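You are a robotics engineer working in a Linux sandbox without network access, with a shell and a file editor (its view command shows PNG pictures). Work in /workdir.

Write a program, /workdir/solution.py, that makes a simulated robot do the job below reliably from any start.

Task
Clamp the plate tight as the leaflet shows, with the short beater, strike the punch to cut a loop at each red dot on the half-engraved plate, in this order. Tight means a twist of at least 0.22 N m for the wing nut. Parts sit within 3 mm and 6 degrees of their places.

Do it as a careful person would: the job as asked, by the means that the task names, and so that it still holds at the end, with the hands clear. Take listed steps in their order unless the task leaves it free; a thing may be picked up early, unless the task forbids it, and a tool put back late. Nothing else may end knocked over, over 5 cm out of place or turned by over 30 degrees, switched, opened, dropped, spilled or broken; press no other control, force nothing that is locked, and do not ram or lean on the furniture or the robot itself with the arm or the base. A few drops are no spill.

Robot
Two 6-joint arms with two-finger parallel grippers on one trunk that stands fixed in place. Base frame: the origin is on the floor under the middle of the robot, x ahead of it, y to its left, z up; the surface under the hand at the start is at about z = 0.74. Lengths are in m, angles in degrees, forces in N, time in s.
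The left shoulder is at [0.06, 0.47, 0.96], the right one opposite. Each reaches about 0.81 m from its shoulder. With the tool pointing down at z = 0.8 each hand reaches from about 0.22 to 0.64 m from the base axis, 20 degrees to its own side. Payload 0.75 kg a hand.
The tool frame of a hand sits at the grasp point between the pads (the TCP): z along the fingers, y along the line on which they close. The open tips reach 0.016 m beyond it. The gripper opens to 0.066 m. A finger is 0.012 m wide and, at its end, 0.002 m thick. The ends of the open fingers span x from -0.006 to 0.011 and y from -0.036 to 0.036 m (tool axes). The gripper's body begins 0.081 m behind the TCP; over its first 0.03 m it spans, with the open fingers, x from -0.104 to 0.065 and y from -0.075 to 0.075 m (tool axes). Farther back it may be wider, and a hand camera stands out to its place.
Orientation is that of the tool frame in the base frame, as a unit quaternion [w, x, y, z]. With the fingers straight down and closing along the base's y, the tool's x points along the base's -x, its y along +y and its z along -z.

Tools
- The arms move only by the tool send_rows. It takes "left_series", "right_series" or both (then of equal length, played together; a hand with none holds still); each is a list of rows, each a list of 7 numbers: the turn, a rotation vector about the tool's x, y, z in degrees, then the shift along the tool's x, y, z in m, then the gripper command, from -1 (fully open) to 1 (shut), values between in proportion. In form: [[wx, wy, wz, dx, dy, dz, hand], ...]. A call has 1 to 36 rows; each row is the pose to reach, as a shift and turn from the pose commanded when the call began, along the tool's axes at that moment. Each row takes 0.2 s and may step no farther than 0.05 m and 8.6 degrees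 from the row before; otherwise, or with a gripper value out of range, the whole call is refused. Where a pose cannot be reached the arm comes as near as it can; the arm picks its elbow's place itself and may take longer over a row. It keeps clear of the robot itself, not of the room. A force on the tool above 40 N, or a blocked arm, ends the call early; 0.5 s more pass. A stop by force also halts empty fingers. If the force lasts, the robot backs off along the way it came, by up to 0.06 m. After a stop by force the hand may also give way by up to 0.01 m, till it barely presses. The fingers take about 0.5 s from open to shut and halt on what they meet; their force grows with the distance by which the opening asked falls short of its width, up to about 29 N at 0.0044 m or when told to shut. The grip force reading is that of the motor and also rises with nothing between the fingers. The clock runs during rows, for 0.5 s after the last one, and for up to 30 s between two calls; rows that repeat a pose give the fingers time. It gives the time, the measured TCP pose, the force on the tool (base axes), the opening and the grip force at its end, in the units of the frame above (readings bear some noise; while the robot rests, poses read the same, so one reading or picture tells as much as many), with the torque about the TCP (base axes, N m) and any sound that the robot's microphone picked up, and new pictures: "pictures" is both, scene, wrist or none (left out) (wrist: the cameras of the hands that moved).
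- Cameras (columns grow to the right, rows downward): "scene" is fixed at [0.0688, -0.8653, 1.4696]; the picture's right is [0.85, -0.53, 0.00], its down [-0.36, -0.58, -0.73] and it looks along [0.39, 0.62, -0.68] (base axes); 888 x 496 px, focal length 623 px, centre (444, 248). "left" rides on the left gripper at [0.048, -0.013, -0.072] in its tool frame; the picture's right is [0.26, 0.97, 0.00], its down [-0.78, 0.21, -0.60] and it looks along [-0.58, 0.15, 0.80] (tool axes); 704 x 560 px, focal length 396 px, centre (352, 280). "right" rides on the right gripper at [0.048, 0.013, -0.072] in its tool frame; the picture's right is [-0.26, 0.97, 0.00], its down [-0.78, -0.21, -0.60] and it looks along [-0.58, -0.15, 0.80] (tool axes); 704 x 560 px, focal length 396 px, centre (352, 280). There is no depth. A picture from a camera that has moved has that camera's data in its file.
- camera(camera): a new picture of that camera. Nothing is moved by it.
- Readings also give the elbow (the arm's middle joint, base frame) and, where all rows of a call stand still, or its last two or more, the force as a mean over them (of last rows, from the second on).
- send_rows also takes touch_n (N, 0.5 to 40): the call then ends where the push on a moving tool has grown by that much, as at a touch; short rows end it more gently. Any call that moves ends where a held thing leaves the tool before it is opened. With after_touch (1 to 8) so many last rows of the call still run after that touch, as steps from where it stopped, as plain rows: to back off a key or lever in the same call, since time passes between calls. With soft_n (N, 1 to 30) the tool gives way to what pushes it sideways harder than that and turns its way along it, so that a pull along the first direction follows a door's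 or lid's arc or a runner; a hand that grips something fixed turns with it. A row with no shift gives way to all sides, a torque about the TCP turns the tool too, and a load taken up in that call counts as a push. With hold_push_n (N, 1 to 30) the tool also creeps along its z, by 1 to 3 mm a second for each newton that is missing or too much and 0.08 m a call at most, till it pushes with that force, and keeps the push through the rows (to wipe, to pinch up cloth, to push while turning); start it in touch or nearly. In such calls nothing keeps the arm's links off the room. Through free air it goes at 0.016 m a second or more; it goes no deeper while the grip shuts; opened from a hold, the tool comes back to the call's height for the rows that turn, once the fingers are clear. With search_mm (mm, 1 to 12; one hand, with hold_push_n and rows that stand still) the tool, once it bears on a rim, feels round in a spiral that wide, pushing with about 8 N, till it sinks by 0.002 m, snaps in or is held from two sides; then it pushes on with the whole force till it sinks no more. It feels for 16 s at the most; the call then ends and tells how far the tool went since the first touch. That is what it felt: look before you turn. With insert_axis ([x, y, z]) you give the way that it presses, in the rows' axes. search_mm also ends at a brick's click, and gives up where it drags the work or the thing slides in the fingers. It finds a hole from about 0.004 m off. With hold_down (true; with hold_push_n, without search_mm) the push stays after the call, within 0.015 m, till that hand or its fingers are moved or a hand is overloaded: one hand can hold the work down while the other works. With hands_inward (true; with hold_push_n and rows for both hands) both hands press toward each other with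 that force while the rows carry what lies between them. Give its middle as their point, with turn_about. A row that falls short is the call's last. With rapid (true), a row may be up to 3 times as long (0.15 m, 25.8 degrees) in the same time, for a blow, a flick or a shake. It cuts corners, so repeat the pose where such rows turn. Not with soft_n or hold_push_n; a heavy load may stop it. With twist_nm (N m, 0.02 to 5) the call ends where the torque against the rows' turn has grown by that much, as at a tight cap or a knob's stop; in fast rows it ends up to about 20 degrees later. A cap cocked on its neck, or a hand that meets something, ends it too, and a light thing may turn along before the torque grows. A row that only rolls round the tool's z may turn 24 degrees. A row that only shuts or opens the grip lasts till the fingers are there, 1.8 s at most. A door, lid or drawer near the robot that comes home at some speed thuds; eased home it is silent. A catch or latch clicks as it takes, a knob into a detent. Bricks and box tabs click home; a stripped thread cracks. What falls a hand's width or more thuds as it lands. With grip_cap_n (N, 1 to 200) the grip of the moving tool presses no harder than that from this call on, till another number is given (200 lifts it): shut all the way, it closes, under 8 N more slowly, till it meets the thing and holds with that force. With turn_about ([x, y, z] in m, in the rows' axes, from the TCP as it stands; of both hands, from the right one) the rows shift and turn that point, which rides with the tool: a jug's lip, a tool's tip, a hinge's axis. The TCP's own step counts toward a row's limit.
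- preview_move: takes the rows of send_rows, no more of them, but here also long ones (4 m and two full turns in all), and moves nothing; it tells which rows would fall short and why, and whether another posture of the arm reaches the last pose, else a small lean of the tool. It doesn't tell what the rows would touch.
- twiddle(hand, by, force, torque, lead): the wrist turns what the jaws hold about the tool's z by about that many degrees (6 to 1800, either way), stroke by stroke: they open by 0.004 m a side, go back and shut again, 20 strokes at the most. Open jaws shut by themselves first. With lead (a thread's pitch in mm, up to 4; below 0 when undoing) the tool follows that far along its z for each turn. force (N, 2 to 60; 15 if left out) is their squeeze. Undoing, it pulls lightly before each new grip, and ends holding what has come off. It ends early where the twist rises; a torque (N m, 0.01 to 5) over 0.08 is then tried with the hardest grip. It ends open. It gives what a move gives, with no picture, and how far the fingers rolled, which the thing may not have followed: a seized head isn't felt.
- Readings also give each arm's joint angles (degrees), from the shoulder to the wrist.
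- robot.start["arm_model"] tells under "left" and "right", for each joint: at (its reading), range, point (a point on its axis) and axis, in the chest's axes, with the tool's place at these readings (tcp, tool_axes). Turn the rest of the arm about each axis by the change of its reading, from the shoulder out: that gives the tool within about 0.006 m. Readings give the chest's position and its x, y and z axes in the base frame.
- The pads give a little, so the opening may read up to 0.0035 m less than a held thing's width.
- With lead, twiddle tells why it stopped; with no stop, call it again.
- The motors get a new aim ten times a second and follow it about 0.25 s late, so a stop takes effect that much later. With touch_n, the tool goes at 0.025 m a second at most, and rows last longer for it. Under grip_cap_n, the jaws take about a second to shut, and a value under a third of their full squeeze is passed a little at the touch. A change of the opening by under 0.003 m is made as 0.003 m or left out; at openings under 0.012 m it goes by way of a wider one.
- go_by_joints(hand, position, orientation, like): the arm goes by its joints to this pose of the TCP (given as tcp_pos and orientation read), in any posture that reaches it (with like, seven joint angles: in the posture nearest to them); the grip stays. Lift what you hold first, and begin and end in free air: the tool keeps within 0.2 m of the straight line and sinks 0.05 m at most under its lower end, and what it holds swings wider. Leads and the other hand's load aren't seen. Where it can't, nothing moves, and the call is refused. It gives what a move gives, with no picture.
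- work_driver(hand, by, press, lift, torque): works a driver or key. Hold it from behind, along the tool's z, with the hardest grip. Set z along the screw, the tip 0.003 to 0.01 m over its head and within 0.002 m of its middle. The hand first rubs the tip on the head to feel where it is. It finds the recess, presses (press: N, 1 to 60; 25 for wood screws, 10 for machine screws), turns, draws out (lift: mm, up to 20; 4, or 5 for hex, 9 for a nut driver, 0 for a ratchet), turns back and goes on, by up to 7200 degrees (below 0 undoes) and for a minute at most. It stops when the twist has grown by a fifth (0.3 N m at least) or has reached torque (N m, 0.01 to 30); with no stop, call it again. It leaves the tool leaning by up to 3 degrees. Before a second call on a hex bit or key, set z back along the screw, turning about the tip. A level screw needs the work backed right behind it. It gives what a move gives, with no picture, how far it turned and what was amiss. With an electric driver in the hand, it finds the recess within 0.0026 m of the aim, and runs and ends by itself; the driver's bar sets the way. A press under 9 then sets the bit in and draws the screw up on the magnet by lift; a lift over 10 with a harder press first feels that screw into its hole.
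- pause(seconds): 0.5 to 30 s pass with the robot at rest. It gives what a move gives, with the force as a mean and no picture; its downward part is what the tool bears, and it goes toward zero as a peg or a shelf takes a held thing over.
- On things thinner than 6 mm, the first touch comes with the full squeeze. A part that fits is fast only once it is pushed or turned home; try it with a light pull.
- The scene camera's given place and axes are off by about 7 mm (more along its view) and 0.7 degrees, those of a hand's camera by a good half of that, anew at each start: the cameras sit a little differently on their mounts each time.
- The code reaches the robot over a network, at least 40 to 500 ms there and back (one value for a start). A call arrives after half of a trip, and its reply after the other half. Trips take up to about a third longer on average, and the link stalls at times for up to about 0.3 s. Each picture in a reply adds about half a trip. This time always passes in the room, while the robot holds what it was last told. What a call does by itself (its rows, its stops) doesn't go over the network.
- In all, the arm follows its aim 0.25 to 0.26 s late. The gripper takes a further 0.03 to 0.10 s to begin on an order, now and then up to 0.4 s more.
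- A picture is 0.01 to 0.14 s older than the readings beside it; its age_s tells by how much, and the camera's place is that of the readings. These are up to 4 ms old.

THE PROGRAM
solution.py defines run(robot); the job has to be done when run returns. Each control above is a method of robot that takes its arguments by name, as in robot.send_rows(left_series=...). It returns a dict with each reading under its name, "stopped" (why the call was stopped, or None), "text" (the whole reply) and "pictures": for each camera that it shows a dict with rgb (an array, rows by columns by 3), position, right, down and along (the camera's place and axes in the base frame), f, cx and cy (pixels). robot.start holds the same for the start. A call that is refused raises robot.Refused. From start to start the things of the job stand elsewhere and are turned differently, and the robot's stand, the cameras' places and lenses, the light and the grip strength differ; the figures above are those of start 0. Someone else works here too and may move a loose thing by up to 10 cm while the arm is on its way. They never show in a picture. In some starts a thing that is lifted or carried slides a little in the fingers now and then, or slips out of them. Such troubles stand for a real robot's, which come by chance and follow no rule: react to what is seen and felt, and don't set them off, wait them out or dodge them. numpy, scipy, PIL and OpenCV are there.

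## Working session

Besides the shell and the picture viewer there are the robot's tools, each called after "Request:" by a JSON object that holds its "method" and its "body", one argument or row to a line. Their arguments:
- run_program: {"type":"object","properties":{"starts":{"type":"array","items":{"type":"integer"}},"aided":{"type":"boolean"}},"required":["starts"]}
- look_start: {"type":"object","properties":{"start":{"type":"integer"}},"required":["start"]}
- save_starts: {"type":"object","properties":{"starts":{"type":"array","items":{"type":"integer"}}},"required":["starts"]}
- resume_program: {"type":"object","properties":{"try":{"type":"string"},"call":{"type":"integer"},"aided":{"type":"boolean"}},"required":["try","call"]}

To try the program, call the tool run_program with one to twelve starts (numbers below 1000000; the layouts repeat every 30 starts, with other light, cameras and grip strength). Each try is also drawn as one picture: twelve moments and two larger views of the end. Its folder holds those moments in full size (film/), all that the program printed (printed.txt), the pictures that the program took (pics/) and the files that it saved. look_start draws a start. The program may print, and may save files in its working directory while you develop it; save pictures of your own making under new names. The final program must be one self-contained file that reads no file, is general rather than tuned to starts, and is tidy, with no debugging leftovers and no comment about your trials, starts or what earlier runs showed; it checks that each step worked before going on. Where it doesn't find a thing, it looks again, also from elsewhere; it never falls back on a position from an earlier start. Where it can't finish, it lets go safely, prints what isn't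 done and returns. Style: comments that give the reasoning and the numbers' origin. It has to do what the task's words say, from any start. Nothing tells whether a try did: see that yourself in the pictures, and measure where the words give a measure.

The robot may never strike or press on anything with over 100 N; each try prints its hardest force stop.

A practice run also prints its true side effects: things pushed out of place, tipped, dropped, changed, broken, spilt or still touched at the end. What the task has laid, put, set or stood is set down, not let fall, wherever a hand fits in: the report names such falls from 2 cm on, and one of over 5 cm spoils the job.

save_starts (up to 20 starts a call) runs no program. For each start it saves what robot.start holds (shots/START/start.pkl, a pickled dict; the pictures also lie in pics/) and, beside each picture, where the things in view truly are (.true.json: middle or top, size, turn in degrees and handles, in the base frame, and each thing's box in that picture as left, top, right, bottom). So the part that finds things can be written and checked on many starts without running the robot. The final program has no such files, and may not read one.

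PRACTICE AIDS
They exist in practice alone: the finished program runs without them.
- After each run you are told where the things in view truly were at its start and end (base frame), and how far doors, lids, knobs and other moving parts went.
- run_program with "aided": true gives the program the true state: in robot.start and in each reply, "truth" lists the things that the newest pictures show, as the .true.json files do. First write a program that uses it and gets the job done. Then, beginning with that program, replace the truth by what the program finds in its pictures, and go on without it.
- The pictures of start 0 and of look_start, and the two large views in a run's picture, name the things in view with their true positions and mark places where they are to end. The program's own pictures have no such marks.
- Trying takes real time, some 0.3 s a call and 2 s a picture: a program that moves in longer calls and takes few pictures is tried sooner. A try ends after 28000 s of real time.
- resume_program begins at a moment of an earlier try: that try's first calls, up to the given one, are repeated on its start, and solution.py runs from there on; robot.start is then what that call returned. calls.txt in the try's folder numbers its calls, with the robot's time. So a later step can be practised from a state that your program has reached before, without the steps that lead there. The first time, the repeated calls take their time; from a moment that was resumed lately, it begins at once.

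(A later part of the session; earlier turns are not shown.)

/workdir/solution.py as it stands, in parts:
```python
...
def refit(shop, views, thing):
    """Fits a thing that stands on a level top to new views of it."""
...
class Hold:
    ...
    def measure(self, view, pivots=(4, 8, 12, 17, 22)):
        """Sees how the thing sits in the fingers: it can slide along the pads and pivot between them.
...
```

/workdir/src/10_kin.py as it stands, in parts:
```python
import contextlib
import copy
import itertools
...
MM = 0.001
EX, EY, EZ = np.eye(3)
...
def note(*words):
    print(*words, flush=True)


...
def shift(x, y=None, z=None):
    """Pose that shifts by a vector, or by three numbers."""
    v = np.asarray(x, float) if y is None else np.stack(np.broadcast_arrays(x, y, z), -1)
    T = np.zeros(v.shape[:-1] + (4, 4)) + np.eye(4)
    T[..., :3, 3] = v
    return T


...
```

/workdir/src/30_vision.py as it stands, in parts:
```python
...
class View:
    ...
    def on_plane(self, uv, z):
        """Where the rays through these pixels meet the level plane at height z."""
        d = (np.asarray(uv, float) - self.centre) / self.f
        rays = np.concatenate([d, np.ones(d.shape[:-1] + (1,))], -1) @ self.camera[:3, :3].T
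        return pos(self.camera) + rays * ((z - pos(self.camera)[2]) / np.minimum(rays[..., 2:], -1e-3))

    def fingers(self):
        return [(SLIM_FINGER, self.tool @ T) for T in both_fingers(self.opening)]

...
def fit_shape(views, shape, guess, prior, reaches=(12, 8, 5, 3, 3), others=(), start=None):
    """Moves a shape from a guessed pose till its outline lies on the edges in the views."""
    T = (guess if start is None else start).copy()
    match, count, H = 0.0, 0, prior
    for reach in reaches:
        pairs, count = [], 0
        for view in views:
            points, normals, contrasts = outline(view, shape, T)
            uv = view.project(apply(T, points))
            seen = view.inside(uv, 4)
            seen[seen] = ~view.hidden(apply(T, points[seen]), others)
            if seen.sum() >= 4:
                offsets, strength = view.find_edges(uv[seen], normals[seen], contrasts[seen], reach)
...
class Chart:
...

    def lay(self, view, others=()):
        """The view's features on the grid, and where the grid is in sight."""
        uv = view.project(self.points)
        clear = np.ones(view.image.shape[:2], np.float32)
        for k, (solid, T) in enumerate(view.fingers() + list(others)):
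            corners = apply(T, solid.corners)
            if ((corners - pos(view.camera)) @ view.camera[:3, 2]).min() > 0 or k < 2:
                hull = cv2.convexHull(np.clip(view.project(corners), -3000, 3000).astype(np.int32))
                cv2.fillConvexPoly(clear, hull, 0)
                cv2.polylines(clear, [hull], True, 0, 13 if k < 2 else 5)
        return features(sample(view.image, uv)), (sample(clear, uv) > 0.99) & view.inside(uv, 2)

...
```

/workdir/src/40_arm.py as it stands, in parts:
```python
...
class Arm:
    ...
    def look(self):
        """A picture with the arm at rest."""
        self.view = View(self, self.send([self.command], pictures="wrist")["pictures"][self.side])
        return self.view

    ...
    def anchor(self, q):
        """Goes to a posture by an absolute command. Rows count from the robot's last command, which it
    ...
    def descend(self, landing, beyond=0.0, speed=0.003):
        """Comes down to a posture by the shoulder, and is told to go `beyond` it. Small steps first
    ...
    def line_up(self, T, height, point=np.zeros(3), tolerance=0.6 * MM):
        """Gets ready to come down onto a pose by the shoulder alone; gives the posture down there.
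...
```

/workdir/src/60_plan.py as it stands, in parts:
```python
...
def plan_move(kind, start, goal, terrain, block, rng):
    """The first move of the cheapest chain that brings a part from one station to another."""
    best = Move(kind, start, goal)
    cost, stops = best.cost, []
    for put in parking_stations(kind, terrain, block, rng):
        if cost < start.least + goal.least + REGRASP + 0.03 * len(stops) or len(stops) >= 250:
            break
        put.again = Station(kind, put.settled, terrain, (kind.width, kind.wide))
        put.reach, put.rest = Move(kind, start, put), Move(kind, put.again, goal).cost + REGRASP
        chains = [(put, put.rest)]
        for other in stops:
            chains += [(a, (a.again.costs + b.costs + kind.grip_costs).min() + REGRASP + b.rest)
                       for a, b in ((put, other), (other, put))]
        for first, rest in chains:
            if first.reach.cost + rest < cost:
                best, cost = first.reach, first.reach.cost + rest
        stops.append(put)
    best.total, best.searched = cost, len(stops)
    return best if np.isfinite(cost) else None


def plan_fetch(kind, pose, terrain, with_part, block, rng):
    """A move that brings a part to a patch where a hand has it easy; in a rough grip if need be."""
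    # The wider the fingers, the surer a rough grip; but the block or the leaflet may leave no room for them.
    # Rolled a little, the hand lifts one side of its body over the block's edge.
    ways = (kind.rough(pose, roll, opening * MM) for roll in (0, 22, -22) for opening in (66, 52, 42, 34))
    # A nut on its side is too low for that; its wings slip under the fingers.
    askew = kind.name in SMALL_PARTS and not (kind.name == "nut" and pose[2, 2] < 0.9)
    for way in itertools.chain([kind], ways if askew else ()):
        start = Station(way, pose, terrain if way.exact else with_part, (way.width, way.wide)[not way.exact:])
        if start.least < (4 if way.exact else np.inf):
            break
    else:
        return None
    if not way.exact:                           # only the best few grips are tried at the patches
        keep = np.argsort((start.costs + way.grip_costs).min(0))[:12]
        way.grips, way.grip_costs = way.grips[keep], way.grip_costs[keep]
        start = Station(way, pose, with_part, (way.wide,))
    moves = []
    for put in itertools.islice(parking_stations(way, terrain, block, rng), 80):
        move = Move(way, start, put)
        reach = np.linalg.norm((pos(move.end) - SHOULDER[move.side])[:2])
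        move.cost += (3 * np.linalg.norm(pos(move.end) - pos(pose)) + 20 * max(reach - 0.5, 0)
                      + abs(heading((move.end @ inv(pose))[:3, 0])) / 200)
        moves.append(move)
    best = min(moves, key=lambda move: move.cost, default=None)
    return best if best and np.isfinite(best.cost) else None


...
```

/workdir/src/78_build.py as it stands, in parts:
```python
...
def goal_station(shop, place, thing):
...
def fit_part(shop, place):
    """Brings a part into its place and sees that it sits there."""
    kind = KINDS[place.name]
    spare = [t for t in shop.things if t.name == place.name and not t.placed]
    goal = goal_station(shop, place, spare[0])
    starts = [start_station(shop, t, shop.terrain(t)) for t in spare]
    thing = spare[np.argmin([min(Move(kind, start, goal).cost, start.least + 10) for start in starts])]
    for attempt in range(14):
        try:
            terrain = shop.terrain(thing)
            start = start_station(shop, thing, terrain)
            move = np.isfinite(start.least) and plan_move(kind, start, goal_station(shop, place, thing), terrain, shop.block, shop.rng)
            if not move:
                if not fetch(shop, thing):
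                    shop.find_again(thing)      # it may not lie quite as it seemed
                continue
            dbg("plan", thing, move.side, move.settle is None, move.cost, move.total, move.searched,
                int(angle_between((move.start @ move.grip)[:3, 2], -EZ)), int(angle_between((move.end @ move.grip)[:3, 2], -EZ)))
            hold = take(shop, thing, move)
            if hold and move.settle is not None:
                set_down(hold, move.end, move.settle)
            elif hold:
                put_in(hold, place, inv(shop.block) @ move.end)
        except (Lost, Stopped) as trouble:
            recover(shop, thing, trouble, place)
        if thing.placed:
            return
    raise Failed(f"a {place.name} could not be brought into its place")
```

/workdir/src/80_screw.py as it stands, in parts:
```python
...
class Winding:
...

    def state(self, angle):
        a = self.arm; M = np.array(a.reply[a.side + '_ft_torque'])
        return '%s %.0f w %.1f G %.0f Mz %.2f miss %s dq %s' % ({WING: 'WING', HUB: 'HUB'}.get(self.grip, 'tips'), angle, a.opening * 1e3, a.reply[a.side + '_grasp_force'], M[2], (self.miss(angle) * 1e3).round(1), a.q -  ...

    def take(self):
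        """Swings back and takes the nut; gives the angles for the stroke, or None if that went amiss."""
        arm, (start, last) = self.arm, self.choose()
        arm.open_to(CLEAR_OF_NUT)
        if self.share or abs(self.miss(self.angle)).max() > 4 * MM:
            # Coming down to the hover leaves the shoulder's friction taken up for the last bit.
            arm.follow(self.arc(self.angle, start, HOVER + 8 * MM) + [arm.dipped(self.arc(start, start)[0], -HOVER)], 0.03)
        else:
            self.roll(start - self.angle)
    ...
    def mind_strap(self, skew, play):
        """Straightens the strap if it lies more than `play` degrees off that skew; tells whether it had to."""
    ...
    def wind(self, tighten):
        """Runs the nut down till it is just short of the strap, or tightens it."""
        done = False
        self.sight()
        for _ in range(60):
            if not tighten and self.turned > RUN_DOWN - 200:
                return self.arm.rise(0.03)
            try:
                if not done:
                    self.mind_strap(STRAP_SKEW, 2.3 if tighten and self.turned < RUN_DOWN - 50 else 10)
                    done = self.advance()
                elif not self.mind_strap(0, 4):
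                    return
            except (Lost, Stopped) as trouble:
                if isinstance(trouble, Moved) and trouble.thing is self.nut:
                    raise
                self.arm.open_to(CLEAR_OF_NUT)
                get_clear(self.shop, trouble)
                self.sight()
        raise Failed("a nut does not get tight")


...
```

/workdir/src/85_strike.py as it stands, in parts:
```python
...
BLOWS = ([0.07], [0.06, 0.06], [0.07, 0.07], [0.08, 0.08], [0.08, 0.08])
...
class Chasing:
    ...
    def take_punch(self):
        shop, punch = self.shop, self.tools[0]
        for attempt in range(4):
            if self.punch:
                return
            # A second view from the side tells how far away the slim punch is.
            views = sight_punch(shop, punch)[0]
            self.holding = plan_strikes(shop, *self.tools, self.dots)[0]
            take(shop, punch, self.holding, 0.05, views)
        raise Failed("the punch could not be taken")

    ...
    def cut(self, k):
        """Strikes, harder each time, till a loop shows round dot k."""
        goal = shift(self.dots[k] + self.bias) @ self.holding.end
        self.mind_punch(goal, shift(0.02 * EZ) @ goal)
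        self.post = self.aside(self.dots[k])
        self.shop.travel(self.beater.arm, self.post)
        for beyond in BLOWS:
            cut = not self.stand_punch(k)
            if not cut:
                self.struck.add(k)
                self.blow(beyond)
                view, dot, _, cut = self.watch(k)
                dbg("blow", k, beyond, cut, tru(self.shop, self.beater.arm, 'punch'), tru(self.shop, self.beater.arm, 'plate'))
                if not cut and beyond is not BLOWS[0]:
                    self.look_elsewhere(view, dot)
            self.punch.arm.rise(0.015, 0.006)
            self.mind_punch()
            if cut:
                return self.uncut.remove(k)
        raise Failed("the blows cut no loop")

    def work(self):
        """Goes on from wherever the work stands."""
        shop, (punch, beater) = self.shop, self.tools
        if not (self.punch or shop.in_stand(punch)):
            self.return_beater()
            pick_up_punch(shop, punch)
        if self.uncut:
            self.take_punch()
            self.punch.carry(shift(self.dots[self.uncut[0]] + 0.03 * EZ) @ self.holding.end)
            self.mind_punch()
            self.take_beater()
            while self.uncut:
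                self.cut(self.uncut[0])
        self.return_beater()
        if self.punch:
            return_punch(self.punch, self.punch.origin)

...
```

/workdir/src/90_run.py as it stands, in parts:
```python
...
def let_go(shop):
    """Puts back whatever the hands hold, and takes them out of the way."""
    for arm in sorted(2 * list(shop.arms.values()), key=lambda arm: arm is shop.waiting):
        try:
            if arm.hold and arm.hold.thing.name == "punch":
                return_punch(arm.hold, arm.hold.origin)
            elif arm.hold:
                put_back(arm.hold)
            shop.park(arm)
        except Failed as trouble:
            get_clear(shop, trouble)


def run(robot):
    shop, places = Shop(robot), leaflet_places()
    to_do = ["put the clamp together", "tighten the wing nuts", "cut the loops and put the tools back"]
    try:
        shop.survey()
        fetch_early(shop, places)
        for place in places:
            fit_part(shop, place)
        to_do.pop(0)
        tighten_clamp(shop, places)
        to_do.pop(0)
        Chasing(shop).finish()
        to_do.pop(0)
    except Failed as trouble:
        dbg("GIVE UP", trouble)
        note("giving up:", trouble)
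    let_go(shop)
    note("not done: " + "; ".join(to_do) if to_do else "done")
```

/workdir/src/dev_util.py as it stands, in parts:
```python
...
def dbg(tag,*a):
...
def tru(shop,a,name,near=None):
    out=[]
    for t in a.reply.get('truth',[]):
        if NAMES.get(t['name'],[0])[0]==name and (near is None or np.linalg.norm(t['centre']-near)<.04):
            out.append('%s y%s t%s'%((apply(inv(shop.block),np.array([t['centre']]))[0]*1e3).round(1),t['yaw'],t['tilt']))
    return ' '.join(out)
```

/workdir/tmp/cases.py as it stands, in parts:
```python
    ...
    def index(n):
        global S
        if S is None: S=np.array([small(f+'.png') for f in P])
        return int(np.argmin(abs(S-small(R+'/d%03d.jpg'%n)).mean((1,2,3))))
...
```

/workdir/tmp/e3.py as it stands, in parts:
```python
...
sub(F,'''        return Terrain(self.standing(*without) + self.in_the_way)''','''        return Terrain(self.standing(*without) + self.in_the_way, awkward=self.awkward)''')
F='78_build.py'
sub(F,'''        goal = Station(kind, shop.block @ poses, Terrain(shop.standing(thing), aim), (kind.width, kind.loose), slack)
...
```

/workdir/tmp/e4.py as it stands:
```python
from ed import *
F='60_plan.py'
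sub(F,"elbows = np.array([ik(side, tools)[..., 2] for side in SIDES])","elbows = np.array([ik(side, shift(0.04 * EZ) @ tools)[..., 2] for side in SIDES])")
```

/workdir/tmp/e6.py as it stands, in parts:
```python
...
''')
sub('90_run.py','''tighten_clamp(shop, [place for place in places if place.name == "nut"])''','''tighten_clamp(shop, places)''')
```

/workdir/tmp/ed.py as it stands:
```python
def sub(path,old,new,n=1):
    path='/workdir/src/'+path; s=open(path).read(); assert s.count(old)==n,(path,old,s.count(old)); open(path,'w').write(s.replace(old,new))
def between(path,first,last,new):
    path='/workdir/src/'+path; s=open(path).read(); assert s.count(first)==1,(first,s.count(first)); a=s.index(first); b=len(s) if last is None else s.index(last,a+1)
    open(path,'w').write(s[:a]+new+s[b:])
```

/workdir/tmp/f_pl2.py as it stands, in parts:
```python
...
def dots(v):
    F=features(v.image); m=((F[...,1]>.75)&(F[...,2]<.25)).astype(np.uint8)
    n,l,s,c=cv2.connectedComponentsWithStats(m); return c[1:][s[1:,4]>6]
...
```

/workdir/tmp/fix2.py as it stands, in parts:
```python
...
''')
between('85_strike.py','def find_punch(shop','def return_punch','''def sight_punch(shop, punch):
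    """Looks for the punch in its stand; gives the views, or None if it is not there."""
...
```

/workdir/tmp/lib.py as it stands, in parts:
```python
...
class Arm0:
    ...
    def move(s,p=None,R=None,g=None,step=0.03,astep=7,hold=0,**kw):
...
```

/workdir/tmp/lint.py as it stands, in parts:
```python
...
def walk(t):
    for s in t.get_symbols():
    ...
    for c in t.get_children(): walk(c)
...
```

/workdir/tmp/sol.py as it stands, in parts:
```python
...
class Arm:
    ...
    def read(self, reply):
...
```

```bash
cd /workdir; cat src/50_calib.py src/55_search.py; cat tmp/lint.py | head -30
```

```text
# ----------------------------------------------------------------------------------------------
# Calibration. The block is fixed and its shape is known, so each picture of it tells where the
# camera truly is. Constant joint offsets and a shifted camera mount explain that to 0.3 mm.
# ----------------------------------------------------------------------------------------------

BLOCK_TOP = TABLE + BLOCK_HEIGHT * MM


def spot_block(view, near=None):
    """Finds the block in one view by its brown disc, pale middle ring and brass sockets."""
    low, high = ((0.15, -0.45), (0.85, 0.45)) if near is None else (near[:2] - 0.22, near[:2] + 0.22)
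    chart = Chart(low, high, BLOCK_TOP + 4 * MM, 2 * MM)
    F, seen = chart.lay(view)
    ring, ring_seen = chart.band(F[..., 0], seen, 29, 50)
    wood = np.maximum(chart.band(F[..., 0], seen, 0, 22)[0], chart.band(F[..., 0], seen, 57, 75)[0])
    disc, disc_seen = chart.band(F[..., 1], seen, 60, 145)
    brown = disc - chart.band(F[..., 1], seen, 158, 180)[0]
    score = np.minimum(ring - wood, 0.7) + 2 * brown - (ring_seen < 0.5) - (disc_seen < 0.3)
    if score.max() < 0.4:
        return None
    centre = chart.peak(score) * [1, 1, 0] + BLOCK_TOP * EZ
    yaws = np.arange(-60, 60, 1.5)
    rims = np.concatenate([circle(11, SOCKET_HEIGHT, polar(SOCKET_CIRCLE, a), 16) for a in STATIONS]) * MM
    brass = cv2.GaussianBlur(features(view.image) @ np.array([0.2, -0.5, 1], np.float32), (0, 0), 4)
    yaw = yaws[sample(brass, view.project(apply(shift(centre) @ turn(2, yaws), rims))).mean(1).argmax()]
    guess = shift(centre) @ turn(2, yaw)
    fit = fit_shape([view], BLOCK, guess, freedom([15] * 3, [4] * 3), (18, 14, 10, 6, 4, 3, 3))
    return fit if fit.match > 0.6 and fit.count > 120 else None


def spot_fingers(views):
    """Where the camera sits on the hand, from the open fingers' outline: the mount and its weights.

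    The fingers stay put from view to view, so the mean of the views shows them on a plain ground.
    """
    view = copy.copy(views[0])
    view.image, view.camera = np.mean([v.image for v in views], 0), view.arm.nominal_mount
    edges = np.concatenate([np.linspace(a, b, 16) for a, b in FINGER_EDGES]) * MM
    ways = np.repeat([np.subtract(b, a) for a, b in FINGER_EDGES], 16, 0) * MM / 50
    points, ahead = (np.concatenate([apply(T, edges + sign * k * ways) for T, sign in
                                     zip(both_fingers(view.opening), (1, -1))]) for k in (0, 1))
    normals = unit((view.project(points) - view.project(ahead))[:, ::-1] * [1, -1])
    light = cv2.GaussianBlur(features(view.image)[..., 0], (0, 0), 1.5)
    shifts = np.mgrid[-10:11, -10:11, -12:13].reshape(3, -1).T * MM
    uv = view.project(points + shifts[:, None])
    steps = np.clip(sample(light, uv + 2 * normals) - sample(light, uv - 2 * normals), -0.2, 0.4)
    x = np.r_[shifts[(steps * view.inside(uv)).mean(1).argmax()], 0, 0, 0]
    sizes = np.r_[[4 * MM] * 3, np.radians([0.25] * 3)]
    for reach in (6, 4, 3):
        uv = view.project(apply(twist(x), points))
        offsets, strength = view.find_edges(uv, normals, np.tile(SLIM_FINGER.contrast, (len(uv), 1)), reach)
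        found = (strength > 0.15) & view.inside(uv, 5)

        def misses(x):
            gap = ((view.project(apply(twist(x), points)) - uv) * normals).sum(1) - offsets
            return np.r_[gap[found] / 0.5, x / sizes]

        result = least_squares(misses, x, loss="cauchy", x_scale=sizes)
        x = result.x
    if (abs(result.fun[:-6]) < 1).sum() < 0.6 * len(points):
        return None
    return inv(twist(x)) @ view.camera, np.linalg.cholesky(result.jac.T @ result.jac).T / 2


class Calibration:
    def __init__(self, arms):
        self.arms = arms
        self.sightings = []                     # (side, motors, block as the camera saw it, weights)
        self.mounts = {}                        # side: (mount from the fingers' outline, weights)
        self.block = None
        self.x = np.zeros(4 + 12 * len(arms))

    def add(self, view, fit):
        # The encoders' steps of 0.09 degrees blur each camera pose by about 0.4 mm and 0.08 degrees.
        spread = inv(fit.information) + inv(freedom([0.4] * 3, [0.08] * 3))
        self.sightings.append((view.arm.side, view.motors, inv(view.camera) @ fit.pose,
                               np.linalg.cholesky(inv(spread)).T))
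        if self.block is None:
            self.x[:4] = *pos(fit.pose)[:2], BLOCK_TOP, heading(fit.pose[:3, 0])
        self.solve()

    def unpack(self, x):
        arms = {}
        for k, (side, arm) in enumerate(self.arms.items()):
            own = x[4 + 12 * k:16 + 12 * k]
            arms[side] = own[:6], twist(np.r_[own[6:9] * MM, np.radians(own[9:])]) @ arm.nominal_mount
        return shift(x[:3]) @ turn(2, x[3]), arms

    def solve(self):
        # Expected sizes: offsets of the three big joints, of the wrist, mount shift (mm) and turn.
        sizes = np.tile([0.3] * 3 + [2.5] * 3 + [4] * 3 + [0.25] * 3, len(self.arms))
        groups = {side: [np.array(c) for c in zip(*[s[1:] for s in self.sightings if s[0] == side])]
                  for side in self.arms}

        def misses(x):
            block, arms = self.unpack(x)
            out = [x[4:] / sizes, [(x[2] - BLOCK_TOP) / (0.5 * MM)]]
            out += [weights @ untwist(mount @ inv(arms[side][1])) for side, (mount, weights) in self.mounts.items()]
            for side, group in groups.items():
                if group:
                    motors, seen, weights = group
                    T = fk(side, motors + arms[side][0]) @ arms[side][1] @ seen
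                    miss = np.c_[pos(T) - pos(block), untwist(T @ inv(block))[:, 3:]]
                    out.append(np.einsum("nij,nj->ni", weights, miss).ravel())
            return np.concatenate(out)

        result = least_squares(misses, self.x, loss="soft_l1", f_scale=2, x_scale=np.r_[[MM] * 3, 0.2, sizes])
        self.x, self.misfit = result.x, np.sqrt(np.mean(result.fun ** 2))
        self.block, arms = self.unpack(self.x)
        for side, arm in self.arms.items():
            arm.offsets, arm.mount = arms[side]


def viewpoint(arm, target, distance, yaw, pitch, lean=0.0):
    """Tool pose whose camera has a target above the middle of its picture, clear of the fingers."""
    axes = turn(2, yaw) @ turn(0, lean) @ pointing(0, pitch)
    sight = arm.mount @ shift(distance * unit(np.array([0, -0.15 if arm.grip < -0.5 else -0.38, 1])))
    return shift(target - pos(axes @ sight)) @ axes


# ----------------------------------------------------------------------------------------------
# Finding things. Views are laid onto one level chart; there a coloured thing shows as its
# footprint and a metal one as the circle of its top. Each likely spot is then put to the test
# by fitting the thing's shape to the views.
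# ----------------------------------------------------------------------------------------------

def worktop(block):
    """Corners of the table up to the leaflet's back; the block is screwed down on its middle line."""
    return pos(block)[:2] + np.array([[-0.22, -0.615], [0.38, 0.615]])


def resting(shape, T=np.eye(4)):
    """The turn T, with the shape's middle over the origin and its lowest point at height zero."""
    T = shift(-apply(T, shape.middle[None])[0]) @ T
    return shift(0, 0, -apply(T, shape.corners)[:, 2].min()) @ T


class Look:
    """How a sort of thing is recognised.

    `colour`: its redness and yellowness over the table's, and their spread (none for bare metal);
    `period`: the turn after which it looks the same; `rests`: the ways it lies on a level top.
    """

    def __init__(self, name, count, shape, colour, period, *rests):
        self.name, self.count, self.shape, self.colour, self.period = name, count, shape, colour, period
        self.rests = [resting(shape, T) for T in rests or [np.eye(4)]]

    def likeness(self, F, table):
        """How well features agree with its colour. Where red or green is burnt out, redness or
        yellowness may be higher than they read."""
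        off = (F - table)[..., 1:] - self.colour[:2]
        burnt = F @ np.array([[1, 1], [2 / 3, -1 / 3], [1 / 3, 1 / 3]]) > np.log(258)
        off = np.where(burnt & (off < 0), off * [0.2, 0.7], off)
        return np.exp(-0.5 * (off ** 2).sum(-1) / self.colour[2] ** 2)


LOOKS = [
    Look("stand", 1, STAND, (0.15, 0.26, 0.06), 0),
    Look("ring", 1, RING, (0.41, 0.36, 0.08), 0),
    Look("plate", 1, PLATE, None, 360),
    Look("beater", 1, BEATER, (0.26, 0.05, 0.09), 360),
    Look("strap", 3, STRAP, (-0.41, -0.43, 0.16), 180),
    Look("nut", 3, NUT, (0.18, 0.55, 0.16), 360, turn(0, 110), np.eye(4)),
    Look("anvil", 1, ANVIL, None, 0),
    Look("post", 3, POST, None, 0),
]
FALLEN = [
    Look("post", 1, POST, None, 180, turn(1, 90)),
    Look("strap", 1, STRAP, (-0.41, -0.43, 0.16), 180, turn(0, 90)),
    Look("nut", 1, NUT, (0.18, 0.55, 0.16), 360, turn(0, 99)),     # on its hub alone
    Look("punch", 1, PUNCH, (-0.65, -0.08, 0.2), 360, turn(1, 87.7)),
]


def correlate(values, kernel):
    return cv2.filter2D(values.astype(np.float32), -1, kernel.astype(np.float32), borderType=cv2.BORDER_CONSTANT)


def under(shape, T, cell):
    """The cells round the origin that lie under a shape."""
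    n = int((shape.radius + 12 * MM) / cell)
    x, y = np.mgrid[-n:n + 1, -n:n + 1] * cell
    covered = sum(solid.roof(T, x, y) for solid in shape.solids) > 0
    return covered & (np.hypot(x, y) > shape.hollow[0] * MM) if shape is RING else covered


def footprint(shape, T, cell):
    """A kernel that is positive under a shape and negative in a strip round it, each part summing to one."""
    covered = under(shape, T, cell)
    away = cv2.distanceTransform((~covered).astype(np.uint8), cv2.DIST_L2, 3) * cell
    strip = (away > 4 * MM) & (away < 12 * MM)
    return covered / covered.sum() - 0.7 * strip / strip.sum()


def contour(shape, T, cell):
    """A kernel that answers to `edge_directions` along a shape's footprint."""
    covered = cv2.GaussianBlur(under(shape, T, cell).astype(np.float32), (0, 0), 0.9)
    kernel = (np.gradient(covered, axis=0) + 1j * np.gradient(covered, axis=1)) ** 2
    return kernel / abs(kernel).sum()


def mosaic(chart, views, others, measure):
    """The mean over the views of some measure of their features, with zero where none sees the chart."""
    total, weight = 0, 0.01
    for view in views:
        F, seen = chart.lay(view, others)
        if seen.any():
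            total, weight = total + measure(F, view.arm.table_colour) * seen, weight + seen
    return total / weight + np.zeros(chart.points.shape[:2])


def edge_directions(F, table):
    """Edges as complex numbers of twice their normal's angle, so that either contrast adds up."""
    F = cv2.GaussianBlur(F - table, (0, 0), 0.7) * [1, 2, 1.5]
    g = np.gradient(F, axis=0) + 1j * np.gradient(F, axis=1)
    return (g ** 2).sum(-1) / ((abs(g) ** 2).sum(-1) + 0.035 ** 2)


def likely_spots(views, look, by_colour, rest, area, level, others):
    """Poses where a thing may lie in one way, by its colour or else its edges, the likeliest first."""
    height, margin = apply(rest, look.shape.corners)[:, 2].max(), np.array([[-0.02], [0.02]])
    yaws = np.arange(0, look.period, 10) if look.period and look.shape is not PLATE else [0]
    if by_colour:
        chart = Chart(*area + margin, level + 0.7 * height, 2 * MM)
        like = mosaic(chart, views, others, look.likeness)
        scores = np.array([correlate(like, footprint(look.shape, turn(2, yaw) @ rest, chart.cell)) for yaw in yaws])
    else:
        # A cylinder is seen by the rim of its top, or by its flanks if it lies.
        chart = Chart(*area + margin, level + (height - 0.5 * MM if len(yaws) == 1 else height / 2), 1.25 * MM)
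        edges = mosaic(chart, views, others, edge_directions)
        kernels = [contour(look.shape, turn(2, yaw) @ rest, chart.cell) for yaw in yaws]
        scores = 1.5 * np.array([correlate(edges.real, k.real) + correlate(edges.imag, k.imag) for k in kernels])
    score = scores.max(0) * ((chart.points[..., :2] > area[0]) & (chart.points[..., :2] < area[1])).all(-1)
    while score.max() > 0.12:
        at = np.unravel_index(np.argmax(score), score.shape)
        spot = chart.points[at]
        yield shift(spot[0], spot[1], level) @ turn(2, yaws[scores[:, at[0], at[1]].argmax()]) @ rest, score.max()
        score[np.linalg.norm(chart.points - spot, axis=-1) < min(look.shape.radius, 0.04)] = 0


def clearest(views, shape, T, others, count=3):
    """The few views that show most of a thing."""
    def worth(view):
        points = apply(T, shape.corners[::len(shape.corners) // 24 + 1])
        shown = (view.inside(view.project(points), 4) & ~view.hidden(points, others)).mean()
        return max(shown - 0.3, 0) / np.linalg.norm(pos(view.camera) - points.mean(0))
    worths = np.array([worth(view) for view in views])
    return [views[k] for k in np.argsort(-worths)[:count] if worths[k] > 0]


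def dots_heading(views, T):
    """The turn of a plate about its middle that brings its three dots onto the reddest spots."""
    turns = np.arange(0, 360, 2.0)
    points = apply(T @ turn(2, turns), DOTS).reshape(-1, 3)
    score = np.zeros(len(turns))
    for view in views:
        uv = view.project(points)
        red = cv2.dilate(features(view.image)[..., 1] - view.arm.table_colour[1], np.ones((7, 7)))
        score += (np.clip(sample(red, uv) - 0.35, -0.1, 0.3) * (view.inside(uv) & ~view.hidden(points))).reshape(-1, 3).sum(1)
    return turns[np.argmax(np.convolve(np.r_[score[-1], score, score[0]], np.ones(3), "valid"))], score.max()


def steel_in_sight(view, shape, T, others):
    """One if most of a shape is in sight and as grey as the table, and down to zero as it is not.
    Steel's tint stays within 0.05 of the table's; wood and brass differ by 0.1 and more."""
    rim, core = apply(T, outline(view, shape, T)[0]), apply(T, (shape.corners + shape.middle) / 2)
    shown = (view.inside(view.project(rim), 4) & ~view.hidden(rim, others, 4 * MM)).mean()
    tint = np.median(features(sample(view.image, view.project(core))) - view.arm.table_colour, 0)[1:]
    return min(shown / 0.7, 1) * np.interp(abs(tint).max(), [0.06, 0.14], [1, 0])


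def examine(views, look, guess, others, dropped):
    """The best fit of a thing near a guessed pose. If it was dropped, it may lean on something."""
    views = clearest(views, look.shape, guess, others)
    if not views:
        return Fit(guess, 0.0, 0, None)
    spin = 15 if look.period else 0.01
    prior = freedom([8, 8, 1.5], [0.5, 0.5, spin])
    reach = 7 * MM * views[0].f / np.linalg.norm(pos(views[0].camera) - pos(guess))
    reaches = np.round(np.geomspace(reach, 3, 5))
    middle = apply(guess, look.shape.middle[None])[0]
    if look.name == "plate":
        guess = fit_shape(views, look.shape, guess, prior, reaches, others).pose
        heading_, seen = dots_heading(views, guess)
        guess = guess @ turn(2, heading_)
        if seen < 0.3:
            return Fit(guess, 0.0, 0, None)
    elif look.period == 360:
        # A footprint says little about which way round a thing lies.
        starts = about(middle, turn(2, np.arange(0, 360, 30 if look.name == "nut" else 180))) @ guess
        guess = max((fit_shape(views[:2], look.shape, T, prior, reaches[::2], others) for T in starts),
                    key=lambda fit: fit.match).pose

    def judged(prior):
        # Far from the block the views disagree by a millimetre or two, so each is judged on its own.
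        fit, near = fit_shape(views, look.shape, guess, prior, reaches, others), freedom([1.5] * 3, [0.5, 0.5, 2])
        matches = np.array([fit_shape([view], look.shape, fit.pose, near, (5, 3), others).match for view in views])
        fit.match = matches.mean()
        if dropped and look.name == "post":
            # Any two parallel edges look like a lying post, so it has to show itself, and in two views.
            weights = np.array([steel_in_sight(view, look.shape, fit.pose, others) for view in views])
            fit.match = np.sort(matches * weights)[-2:].sum() / 2
        return fit

    fit = judged(prior)
    if dropped and len(views) > 1 and fit.match < 0.6:
        leaning = judged(freedom([8, 8, 8], [15, 15, spin]))
        if leaning.match > fit.match + 0.15:
            return leaning
    return fit


def search(views, look, standing, count, area, base=None, dropped=False):
    """Up to `count` things of one sort that are not among those known to be standing there.

    `base`: shape and pose of the block or the plate, to search on that instead of the table.
    """
    level = TABLE if base is None else base[1][2, 3] + PLATE_FLOOR * MM * (base[0] is PLATE)
    others = [(solid, T) for shape, T in standing for solid in shape.solids
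              if apply(T, solid.corners)[:, 2].max() > level + 2 * MM and (base is None or T is not base[1] or shape is BLOCK)]
    found = []
    # A patch of sunlight can put a colour far off, so edges are the second resort for every sort.
    for by_colour in [True] * bool(look.colour) + [False]:
        for rest in look.rests:
            tried = 0
            for guess, score in likely_spots(views, look, by_colour, rest, area, level, others):
                middle = apply(guess, look.shape.middle[None])[0]
                core = np.array([middle, [*middle[:2], level + 6 * MM]])
                if (any(solid.depth(apply(inv(T), core)).min() < 4 * MM for solid, T in others)
                        or base and np.linalg.norm((middle - pos(base[1]))[:2]) > base[0].radius):
                    continue
                found.append(examine(views, look, guess, others, dropped))
                found[-1].rank = found[-1].match + 0.4 * score
                tried += 1
                if tried >= count + (8 if look.name == "post" else 2):
                    break
        best = []
        for fit in sorted(found, key=lambda fit: -fit.rank):
            middles = [pos(f.pose @ shift(look.shape.middle)) for f in [fit] + best]
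            if fit.match > 0.3 and all(np.linalg.norm(other - middles[0]) > 0.016 for other in middles[1:]):
                best.append(fit)
        if sum(fit.match > 0.45 for fit in best) >= count:
            break
    return best[:count]


def table_colour(views, block):
    """The table's features as one camera shows them; most of what is round the block is table."""
    chart = Chart(*worktop(block), TABLE, 0.01)
    beside = np.linalg.norm(chart.points - pos(block), axis=-1) > BLOCK.radius + 0.02
    return np.median(np.concatenate([F[seen & beside] for F, seen in map(chart.lay, views)]), 0)


def spot_leaflet(views, block):
    """The leaflet, which leans on a stand behind the block, by its white lower edge."""
    chart = Chart(pos(block)[:2] + (0.1, -0.42), pos(block)[:2] + (0.38, 0.42), TABLE + 4 * MM, 2 * MM)
    white = mosaic(chart, views, [(solid, block) for solid in BLOCK.solids],
                   lambda F, table: np.clip((F - table)[..., 0] / 0.45, 0, 1) * (abs((F - table)[..., 1] + 0.03) < 0.1) - 0.5)
    cells = np.stack(np.broadcast_arrays(*np.mgrid[-125:126, -125:126], 0), -1) * 2.0
    yaws, scores = np.arange(-24, 24.1, 1.5), []
    for yaw in yaws:
        x, y = np.moveaxis(cells @ turn(2, yaw)[:3, :3], -1, 0)[:2]
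        kernel = (abs(x) < 20) * (abs(y) < 240) * np.where((x > 0) & (abs(y) < 210), 1, -1)
        scores.append(correlate(white, kernel / abs(kernel).sum()))
    k = np.argmax(np.max(scores, (1, 2)))
    return shift(*chart.peak(scores[k])[:2], TABLE) @ turn(2, yaws[k]) if scores[k].max() > 0.1 else None
import ast,sys,builtins,symtable
src=open(sys.argv[1]).read(); top=symtable.symtable(src,'s','exec')
G={s.get_name() for s in top.get_symbols() if s.is_assigned() or s.is_imported() or s.is_namespace()}|set(dir(builtins))
def walk(t):
    for s in t.get_symbols():
        if s.is_global() and s.is_referenced() and s.get_name() not in G: print('undefined',s.get_name(),t.get_name(),t.get_lineno())
        if t.get_type()=='function' and s.is_local() and s.is_assigned() and not s.is_referenced() and s.get_name() not in('_','attempt') and not any(s.get_name() in [x.get_name() for x in c.get_symbols()] for c in allc(t)): print('unused',s.get_name(),t.get_name())
    for c in t.get_children(): walk(c)
def allc(t):
    for c in t.get_children(): yield c; yield from allc(c)
walk(top)
tree=ast.parse(src); names=[n.id for n in ast.walk(tree) if isinstance(n,ast.Name) and isinstance(n.ctx,ast.Load)]; attrs=[n.attr for n in ast.walk(tree) if isinstance(n,ast.Attribute) and isinstance(n.ctx,ast.Load)]
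for s in top.get_symbols():
    if s.get_name() not in names and s.get_name()!='run' and s.get_name() in G: print('unused global',s.get_name())
for n in ast.walk(tree):
    if isinstance(n,ast.ClassDef):
        for f in n.body:
            if isinstance(f,ast.FunctionDef) and f.name not in attrs and not f.name.startswith('__'): print('unused method',n.name,f.name)
    if isinstance(n,ast.Attribute) and isinstance(n.ctx,ast.Store) and n.attr not in attrs: print('unused attr',n.attr)
```

```bash
cd /workdir; cat > tmp/strip.py <<'E'
import ast,glob,re,sys
src=''.join(open(f).read() for f in sorted(glob.glob('/workdir/src/[0-9]*.py')))
def is_dbg(n):
    if isinstance(n,ast.Expr): return isinstance(n.value,ast.Call) and getattr(n.value.func,'id','')=='dbg'
    return isinstance(n,ast.If) and all(map(is_dbg,n.body+n.orelse))
drop=set()
for n in ast.walk(ast.parse(src)):
    if is_dbg(n): drop|=set(range(n.lineno-1,n.end_lineno))
out=''.join(l for i,l in enumerate(src.splitlines(True)) if i not in drop)
for old,new in eval(open('/workdir/tmp/strip_subs.py').read()):
    assert out.count(old)==1,(old,out.count(old)); out=out.replace(old,new)
assert 'dbg' not in out and 'tru(' not in out
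open(sys.argv[1],'w').write(out)
E
echo "[]" > tmp/strip_subs.py; python3 tmp/strip.py tmp/final.py; python3 tmp/lint.py tmp/final.py; grep -n "EY\|on_plane\|misfit\|\.twist\b" src/[0-9]*.py src/dev_util.py src/dev_r.py | cut -c1-140; awk 'length>120' tmp/final.py | wc -l; awk 'length>125{print NR": "length}' tmp/final.py | tr '\n' ' '; grep -n "fit_shape(.*start" tmp/final.py | cut -c1-150; cat src/dev_util.py | head -70
```

```text
unused masses gravity_torque
unused spots runs_across
unused before follow
unused steer stir
unused k genexpr
unused like likely_spots
unused edges likely_spots
unused worth clearest
unused near judged
unused beside table_colour
unused judge plan_rake
unused low plan_rake
unused high plan_rake
unused spread plan_rake
unused y judge
unused z judge
unused without standing
unused side sweep
unused fit set_down
unused held align
unused goal fit_part
unused name genexpr
unused striking plan_strikes
unused fit stand_punch
unused beater work
unused global EY
unused method View on_plane
unused method Winding state
unused attr total
unused attr searched
unused attr misfit
src/10_kin.py:14:EX, EY, EZ = np.eye(3)
src/30_vision.py:46:    def on_plane(self, uv, z):
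src/40_arm.py:45:        self.twist = self.reported[:3, 2] @ reply[s + "_ft_torque"]     # N m about the fingers' axis
src/50_calib.py:110:        self.x, self.misfit = result.x, np.sqrt(np.mean(result.fun ** 2))
src/80_screw.py:224:                twists.append(self.twist(angle))
21
844: 126 1132: 126 1193: 127 1231: 126 2305: 135 2476: 226 549:def fit_shape(views, shape, guess, prior, reaches=(12, 8, 5, 3, 3), others=(), start=None):
1164:        guess = max((fit_shape(views[:2], look.shape, T, prior, reaches[::2], others) for T in starts),
1952:            fits.append(fit_shape([view], self.kind.held_shape, start, prior, (24, 16, 10, 6, 4, 3, 3), others))


import pickle
np.set_printoptions(linewidth=200, suppress=True, precision=2)
def draw(view, things, scale=1, crop=None, size=None):
    """things: list of (shape, T). returns BGR image"""
    im = np.clip(view.image, 0, 255).astype(np.uint8)[:, :, ::-1].copy()
    o = np.zeros(2)
    if crop is not None:
        c = view.project(np.asarray(crop[0], float)[None])[0]; w = int(crop[1] * view.f / np.linalg.norm(crop[0] - pos(view.camera)))
        o = np.clip(np.round(c - w), -5000, 5000); M = np.float32([[1, 0, -o[0]], [0, 1, -o[1]]]); im = cv2.warpAffine(im, M, (2 * w, 2 * w))
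        scale = (size or 400) / (2 * w)
    im = cv2.resize(im, None, fx=scale, fy=scale, interpolation=cv2.INTER_CUBIC if scale > 1 else cv2.INTER_AREA)
    for shape, T in things:
        P, n, c = outline(view, shape, T, 4.0)
        if not len(P): continue
        W = apply(T, P); hid = view.hidden(W)
        for uv, h in zip(view.project(W), hid):
            x = ((uv - o + .5) * scale - .5) * 16
            if abs(x).max() < 1e6: cv2.circle(im, (int(x[0]), int(x[1])), 14, (0, 0, 255) if h else (0, 255, 0), -1, cv2.LINE_AA, 4)
    return im
def mont(ims, cols, scale=1.0):
    ims = [cv2.resize(i, None, fx=scale, fy=scale, interpolation=cv2.INTER_AREA) for i in ims]
    h = max(i.shape[0] for i in ims); w = max(i.shape[1] for i in ims); rows = (len(ims) + cols - 1) // cols
    M = np.zeros((rows * h, cols * w, 3), np.uint8)
    for k, i in enumerate(ims): M[k // cols * h:k // cols * h + i.shape[0], k % cols * w:k % cols * w + i.shape[1]] = i
    return M
class FakeArm:
    pass
def pack(v):
    return dict(side=v.arm.side, motors=v.motors, opening=v.opening, rgb=v.rgb, f=v.f, c=v.centre, offsets=v.arm.offsets.copy(), mount=v.arm.mount.copy())
def unpack(d, cal=None):
    a = FakeArm(); a.side, a.motors, a.opening = d['side'], d['motors'], d['opening']
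    a.offsets, a.mount = (d['offsets'], d['mount']) if cal is None else cal[d['side']]
    return View(a, dict(rgb=d['rgb'], f=d['f'], cx=d['c'][0] + .5, cy=d['c'][1] + .5))
_vinit = View.__init__
def _init(self, arm, picture):
    _vinit(self, arm, picture); self.rgb = picture['rgb']
View.__init__ = _init
NAMES={'round anvil':('anvil',ANVIL),'leather ring':('ring',RING),'half-engraved plate':('plate',PLATE),'heel post':('post',POST),'clamp strap':('strap',STRAP),'wing nut':('nut',NUT),'short beater':('beater',BEATER),'teal punch':('punch',PUNCH),'punch stand':('stand',STAND),'leaflet':('leaflet',LEAFLET)}
def truth_pose(t):
    n,sh=NAMES[t['name']]
    return n,sh,shift(t['centre'])@turn(2,t['yaw']+(90 if n in('plate','leaflet') else 0))@turn(0,t['tilt'] if n!='punch' else 0)@shift(-sh.middle)
DBG={'n':0,'calls':0}; SEEN=set()
class Counting:
    def __init__(s,r): s.r=r
    def __getattr__(s,n):
        a=getattr(s.r,n)
        if n in('send_rows','go_by_joints','camera','pause','twiddle','preview_move'):
            def f(**k):
                DBG['calls']+=1; r=a(**k); DBG['t']=r.get('time_s',0) if isinstance(r,dict) else 0
                for l in r.get('text','').split('\n'):
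                    if 'sound' in l.lower() or 'hear' in l.lower(): LOG('SOUND '+l)
                    elif not l.startswith(('time_s','left','right','chest')) and l.strip() not in ('','done','Done.'):
                        key=''.join(c for c in l if c.isalpha())
                        if key not in SEEN or 'short' in l or 'reach' in l: LOG('TEXT '+l)
                        SEEN.add(key)
                return r
            return f
        return a
def dbg(tag,*a):
    out=[tag]; view=None; th=None; things=[]
    for x in a:
        if isinstance(x,View): view=x
        elif isinstance(x,Thing): th=x; out.append(x.name)
        elif isinstance(x,tuple) and isinstance(x[-1],Fit): out.append('m%.2f/%d'%(x[1].match,x[1].count)); things.append((x[0],x[1].pose))
        elif isinstance(x,Fit):
            out.append('m%.2f/%d'%(x.match,x.count)); things.append((BLOCK if things or th is None else th.shape,x.pose))
            if len(things)==1 and th is not None and tag=='take': out.append(str(((pos(x.pose)-pos(th.pose))*1e3).round(1)))
        elif isinstance(x,float): out.append('%.4g'%x)
```

```bash
cd /workdir/tmp; cat > fix3.py <<'E'
from ed import *
import re
sub('10_kin.py','EX, EY, EZ = np.eye(3)','EX, EZ = np.eye(3)[::2]')
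between('30_vision.py','    def on_plane(self','    def fingers(self)','')
sub('30_vision.py',', others=(), start=None):',', others=()):')
sub('30_vision.py','''    T = (guess if start is None else start).copy()
    match, count, H = 0.0, 0, prior
''','''    T, match, count, H = guess.copy(), 0.0, 0, prior
''')
sub('40_arm.py','''        self.twist = self.reported[:3, 2] @ reply[s + "_ft_torque"]     # N m about the fingers' axis
''','')
sub('50_calib.py','''        result = least_squares(misses, self.x, loss="soft_l1", f_scale=2, x_scale=np.r_[[MM] * 3, 0.2, sizes])
        self.x, self.misfit = result.x, np.sqrt(np.mean(result.fun ** 2))
''','''        self.x = least_squares(misses, self.x, loss="soft_l1", f_scale=2, x_scale=np.r_[[MM] * 3, 0.2, sizes]).x
''')
sub('60_plan.py','    best.total, best.searched = cost, len(stops)\n','')
sub('78_build.py',' move.cost, move.total, move.searched,',' move.cost,')
s=open('/workdir/src/80_screw.py').read(); a=s.index('    def state(self, angle):'); b=s.index('    def take(self):')
open('/workdir/src/dev_util.py','a').write('\n'+''.join(l[4:] for l in s[a:b].splitlines(True)).replace('def state','def _wstate')+'\nWinding.state=_wstate\n')
open('/workdir/src/80_screw.py','w').write(s[:a]+s[b:])
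sub('85_strike.py','''        shop, (punch, beater) = self.shop, self.tools
''','''        shop, punch = self.shop, self.tools[0]
''')
sub('78_build.py','''            move = np.isfinite(start.least) and plan_move(kind, start, goal_station(shop, place, thing), terrain, shop.block, shop.rng)
''','''            move = np.isfinite(start.least) and plan_move(kind, start, goal_station(shop, place, thing), terrain,
                                                          shop.block, shop.rng)
''')
sub('78_build.py','''        if thing.placed:
            return
    raise''','''        if thing.placed:
            return note("in place:", place.name)
    raise''')
sub('80_screw.py','''                elif not self.mind_strap(0, 4):
                    return
''','''                elif not self.mind_strap(0, 4):
                    return note(f"tight: nut, after {self.turned:.0f} degrees")
''')
sub('85_strike.py','''            if cut:
                return self.uncut.remove(k)
''','''            if cut:
                note("cut: loop", k + 1)
                return self.uncut.remove(k)
''')
sub('90_run.py','''    except Failed as trouble:
        dbg("GIVE UP", trouble)
''','''    except Exception as trouble:                # whatever it is, the hands still have to let go safely
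        dbg("GIVE UP", trouble, __import__("traceback").format_exc() * (not isinstance(trouble, Failed)))
''')
sub('90_run.py','''def run(robot):
''','''def run(robot):
    """Builds the clamp in the leaflet's order, tightens it, and cuts the three loops."""
''')
sub('10_kin.py','import contextlib\n','''"""Clamps the half-engraved plate to its block, and punches a loop at each of its red dots.

The arms read their own poses only roughly, so the work goes by the hand cameras: they are
calibrated on the fixed block, and known shapes are fitted to their pictures before and after
each step. `run` is at the end.
"""
import contextlib
''')
E
python3 fix3.py; cat > strip_subs.py <<'E'
[("""                before = self.q
                self.anchor(self.q)
""","""                self.anchor(self.q)
"""),
("""        view = arm.look()
        fit = hold.measure(view)
    arm.descend(hold.line_up(pose, 8""","""        hold.measure(arm.look())
    arm.descend(hold.line_up(pose, 8"""),
("""        held = hold.measure(view)
        if hold.pivoted""","""        hold.measure(view)
        if hold.pivoted"""),
("""        view = arm.look()
        fit = hold.measure(view, ())
""","""        hold.measure(arm.look(), ())
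"""),
("""        view = arm.look()
        fit = hold.measure(view)
        arm.descend(hold.line_up(shift((depth""","""        hold.measure(arm.look())
        arm.descend(hold.line_up(shift((depth"""),
("""    view = arm.look()
    fit = refit(shop, [view], punch)
    if fit.match < 0.4:""","""    if refit(shop, [arm.look()], punch).match < 0.4:"""),
("""    view = arm.look()
    fit = refit(shop, [view, *views], thing)
""","""    fit = refit(shop, [arm.look(), *views], thing)
"""),
("""                if not cut and beyond is not BLOWS[0]:""","""                if not cut and beyond is not BLOWS[0]:"""),
]
E
cd ..; python3 tmp/strip.py tmp/final.py; python3 tmp/lint.py tmp/final.py | tr '\n' ';'; awk 'length>120{print NR": "$0}' tmp/final.py; ./build.sh r; python3 tmp/lint.py solution.py | grep undefined
```

```text
unused masses gravity_torque;unused spots runs_across;unused steer stir;unused k genexpr;unused like likely_spots;unused edges likely_spots;unused worth clearest;unused near judged;unused beside table_colour;unused judge plan_rake;unused low plan_rake;unused high plan_rake;unused spread plan_rake;unused y judge;unused z judge;unused without standing;unused side sweep;unused goal fit_part;unused name genexpr;unused striking plan_strikes;710:         self.call(self.robot.go_by_joints, hand=self.side, position=pos(T).tolist(), orientation=[w, x, y, z], like=like)
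754:                     step = min(step, max(2 * lifting_reserve(self.side, q + change * share, self.load), 0.6) / -change[1])
841:             if attempt == 7 or (miss < tolerance * (1 + attempt / 6) and (askew(landing) < 1.2 or abs(change[2:]).max() < 1)):
1128:         score += (np.clip(sample(red, uv) - 0.35, -0.1, 0.3) * (view.inside(uv) & ~view.hidden(points))).reshape(-1, 3).sum(1)
1189:               if apply(T, solid.corners)[:, 2].max() > level + 2 * MM and (base is None or T is not base[1] or shape is BLOCK)]
1227:                    lambda F, table: np.clip((F - table)[..., 0] / 0.45, 0, 1) * (abs((F - table)[..., 1] + 0.03) < 0.1) - 0.5)
1385:     Kind("plate", PLATE, 0.35, 4, [(turn(2, a) @ shift(0, 82 * MM, 20 * MM) @ turn(0, -lean) @ pinch((0, 0, 0), yaw, p, 8),
1520:         tools = frames @ shift(-back, aside, 0) @ pointing(180 + swing - veer, pitch) @ turn(2, roll) @ shift(-FINGER_END)
1546:                  + (5 * np.exp(-bite / (7 * MM)) + 4 * np.exp(-gain / 0.03) + (roll[k] / 100) ** 2 + 3 * length[k])[good])
1556:                  for sweep in judge(old.side, np.clip(rng.normal(old.recipe, spread * (high - low), (100, 7)), low, high))]
1680:                 if 0.075 * (shape is PLATE) <= np.linalg.norm(apply(T, shape.middle[None])[0] - near) < shape.radius + 0.25]
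1709:             first = arm.line(start, shift((height - start[2, 3]) * EZ) @ start, 0.04) if height > start[2, 3] else [arm.q]
1783:                 patch = area if base is None else np.clip(pos(base[1])[:2] + np.array([[-1], [1]]) * base[0].radius, *area)
2334: HUB = NutGrip((0, 11), (9, 8), 0, (1.5, 22))    # both wings lie between the pads: thrice the lever, but 20 degrees of play
2356:     tool = approach(shop, arm, strap, inv(square) @ move.start @ move.grip, kind.wide) if np.isfinite(move.cost) else None
2436:                               freedom([1.5] * 3, [0.5, 0.5, 6]), (18, 11, 7, 4, 3, 3), self.shop.solids(nut.middle, strap))
2474:             arm.follow(self.arc(self.angle, start, HOVER + 8 * MM) + [arm.dipped(self.arc(start, start)[0], -HOVER)], 0.03)
2904:                   - (2 * np.maximum(1.2 - reserve, 0)) ** 2 - sum(2 * np.exp(-(angle_between(eyes - dot, way) / 18) ** 2)
2952:             fit = fit_shape([view], PUNCH_IN_GLARE, guess, freedom([4, 4, 0.2], [2, 2, 0.01]), (14, 9, 6, 4, 3, 3), others)
built 3295
```

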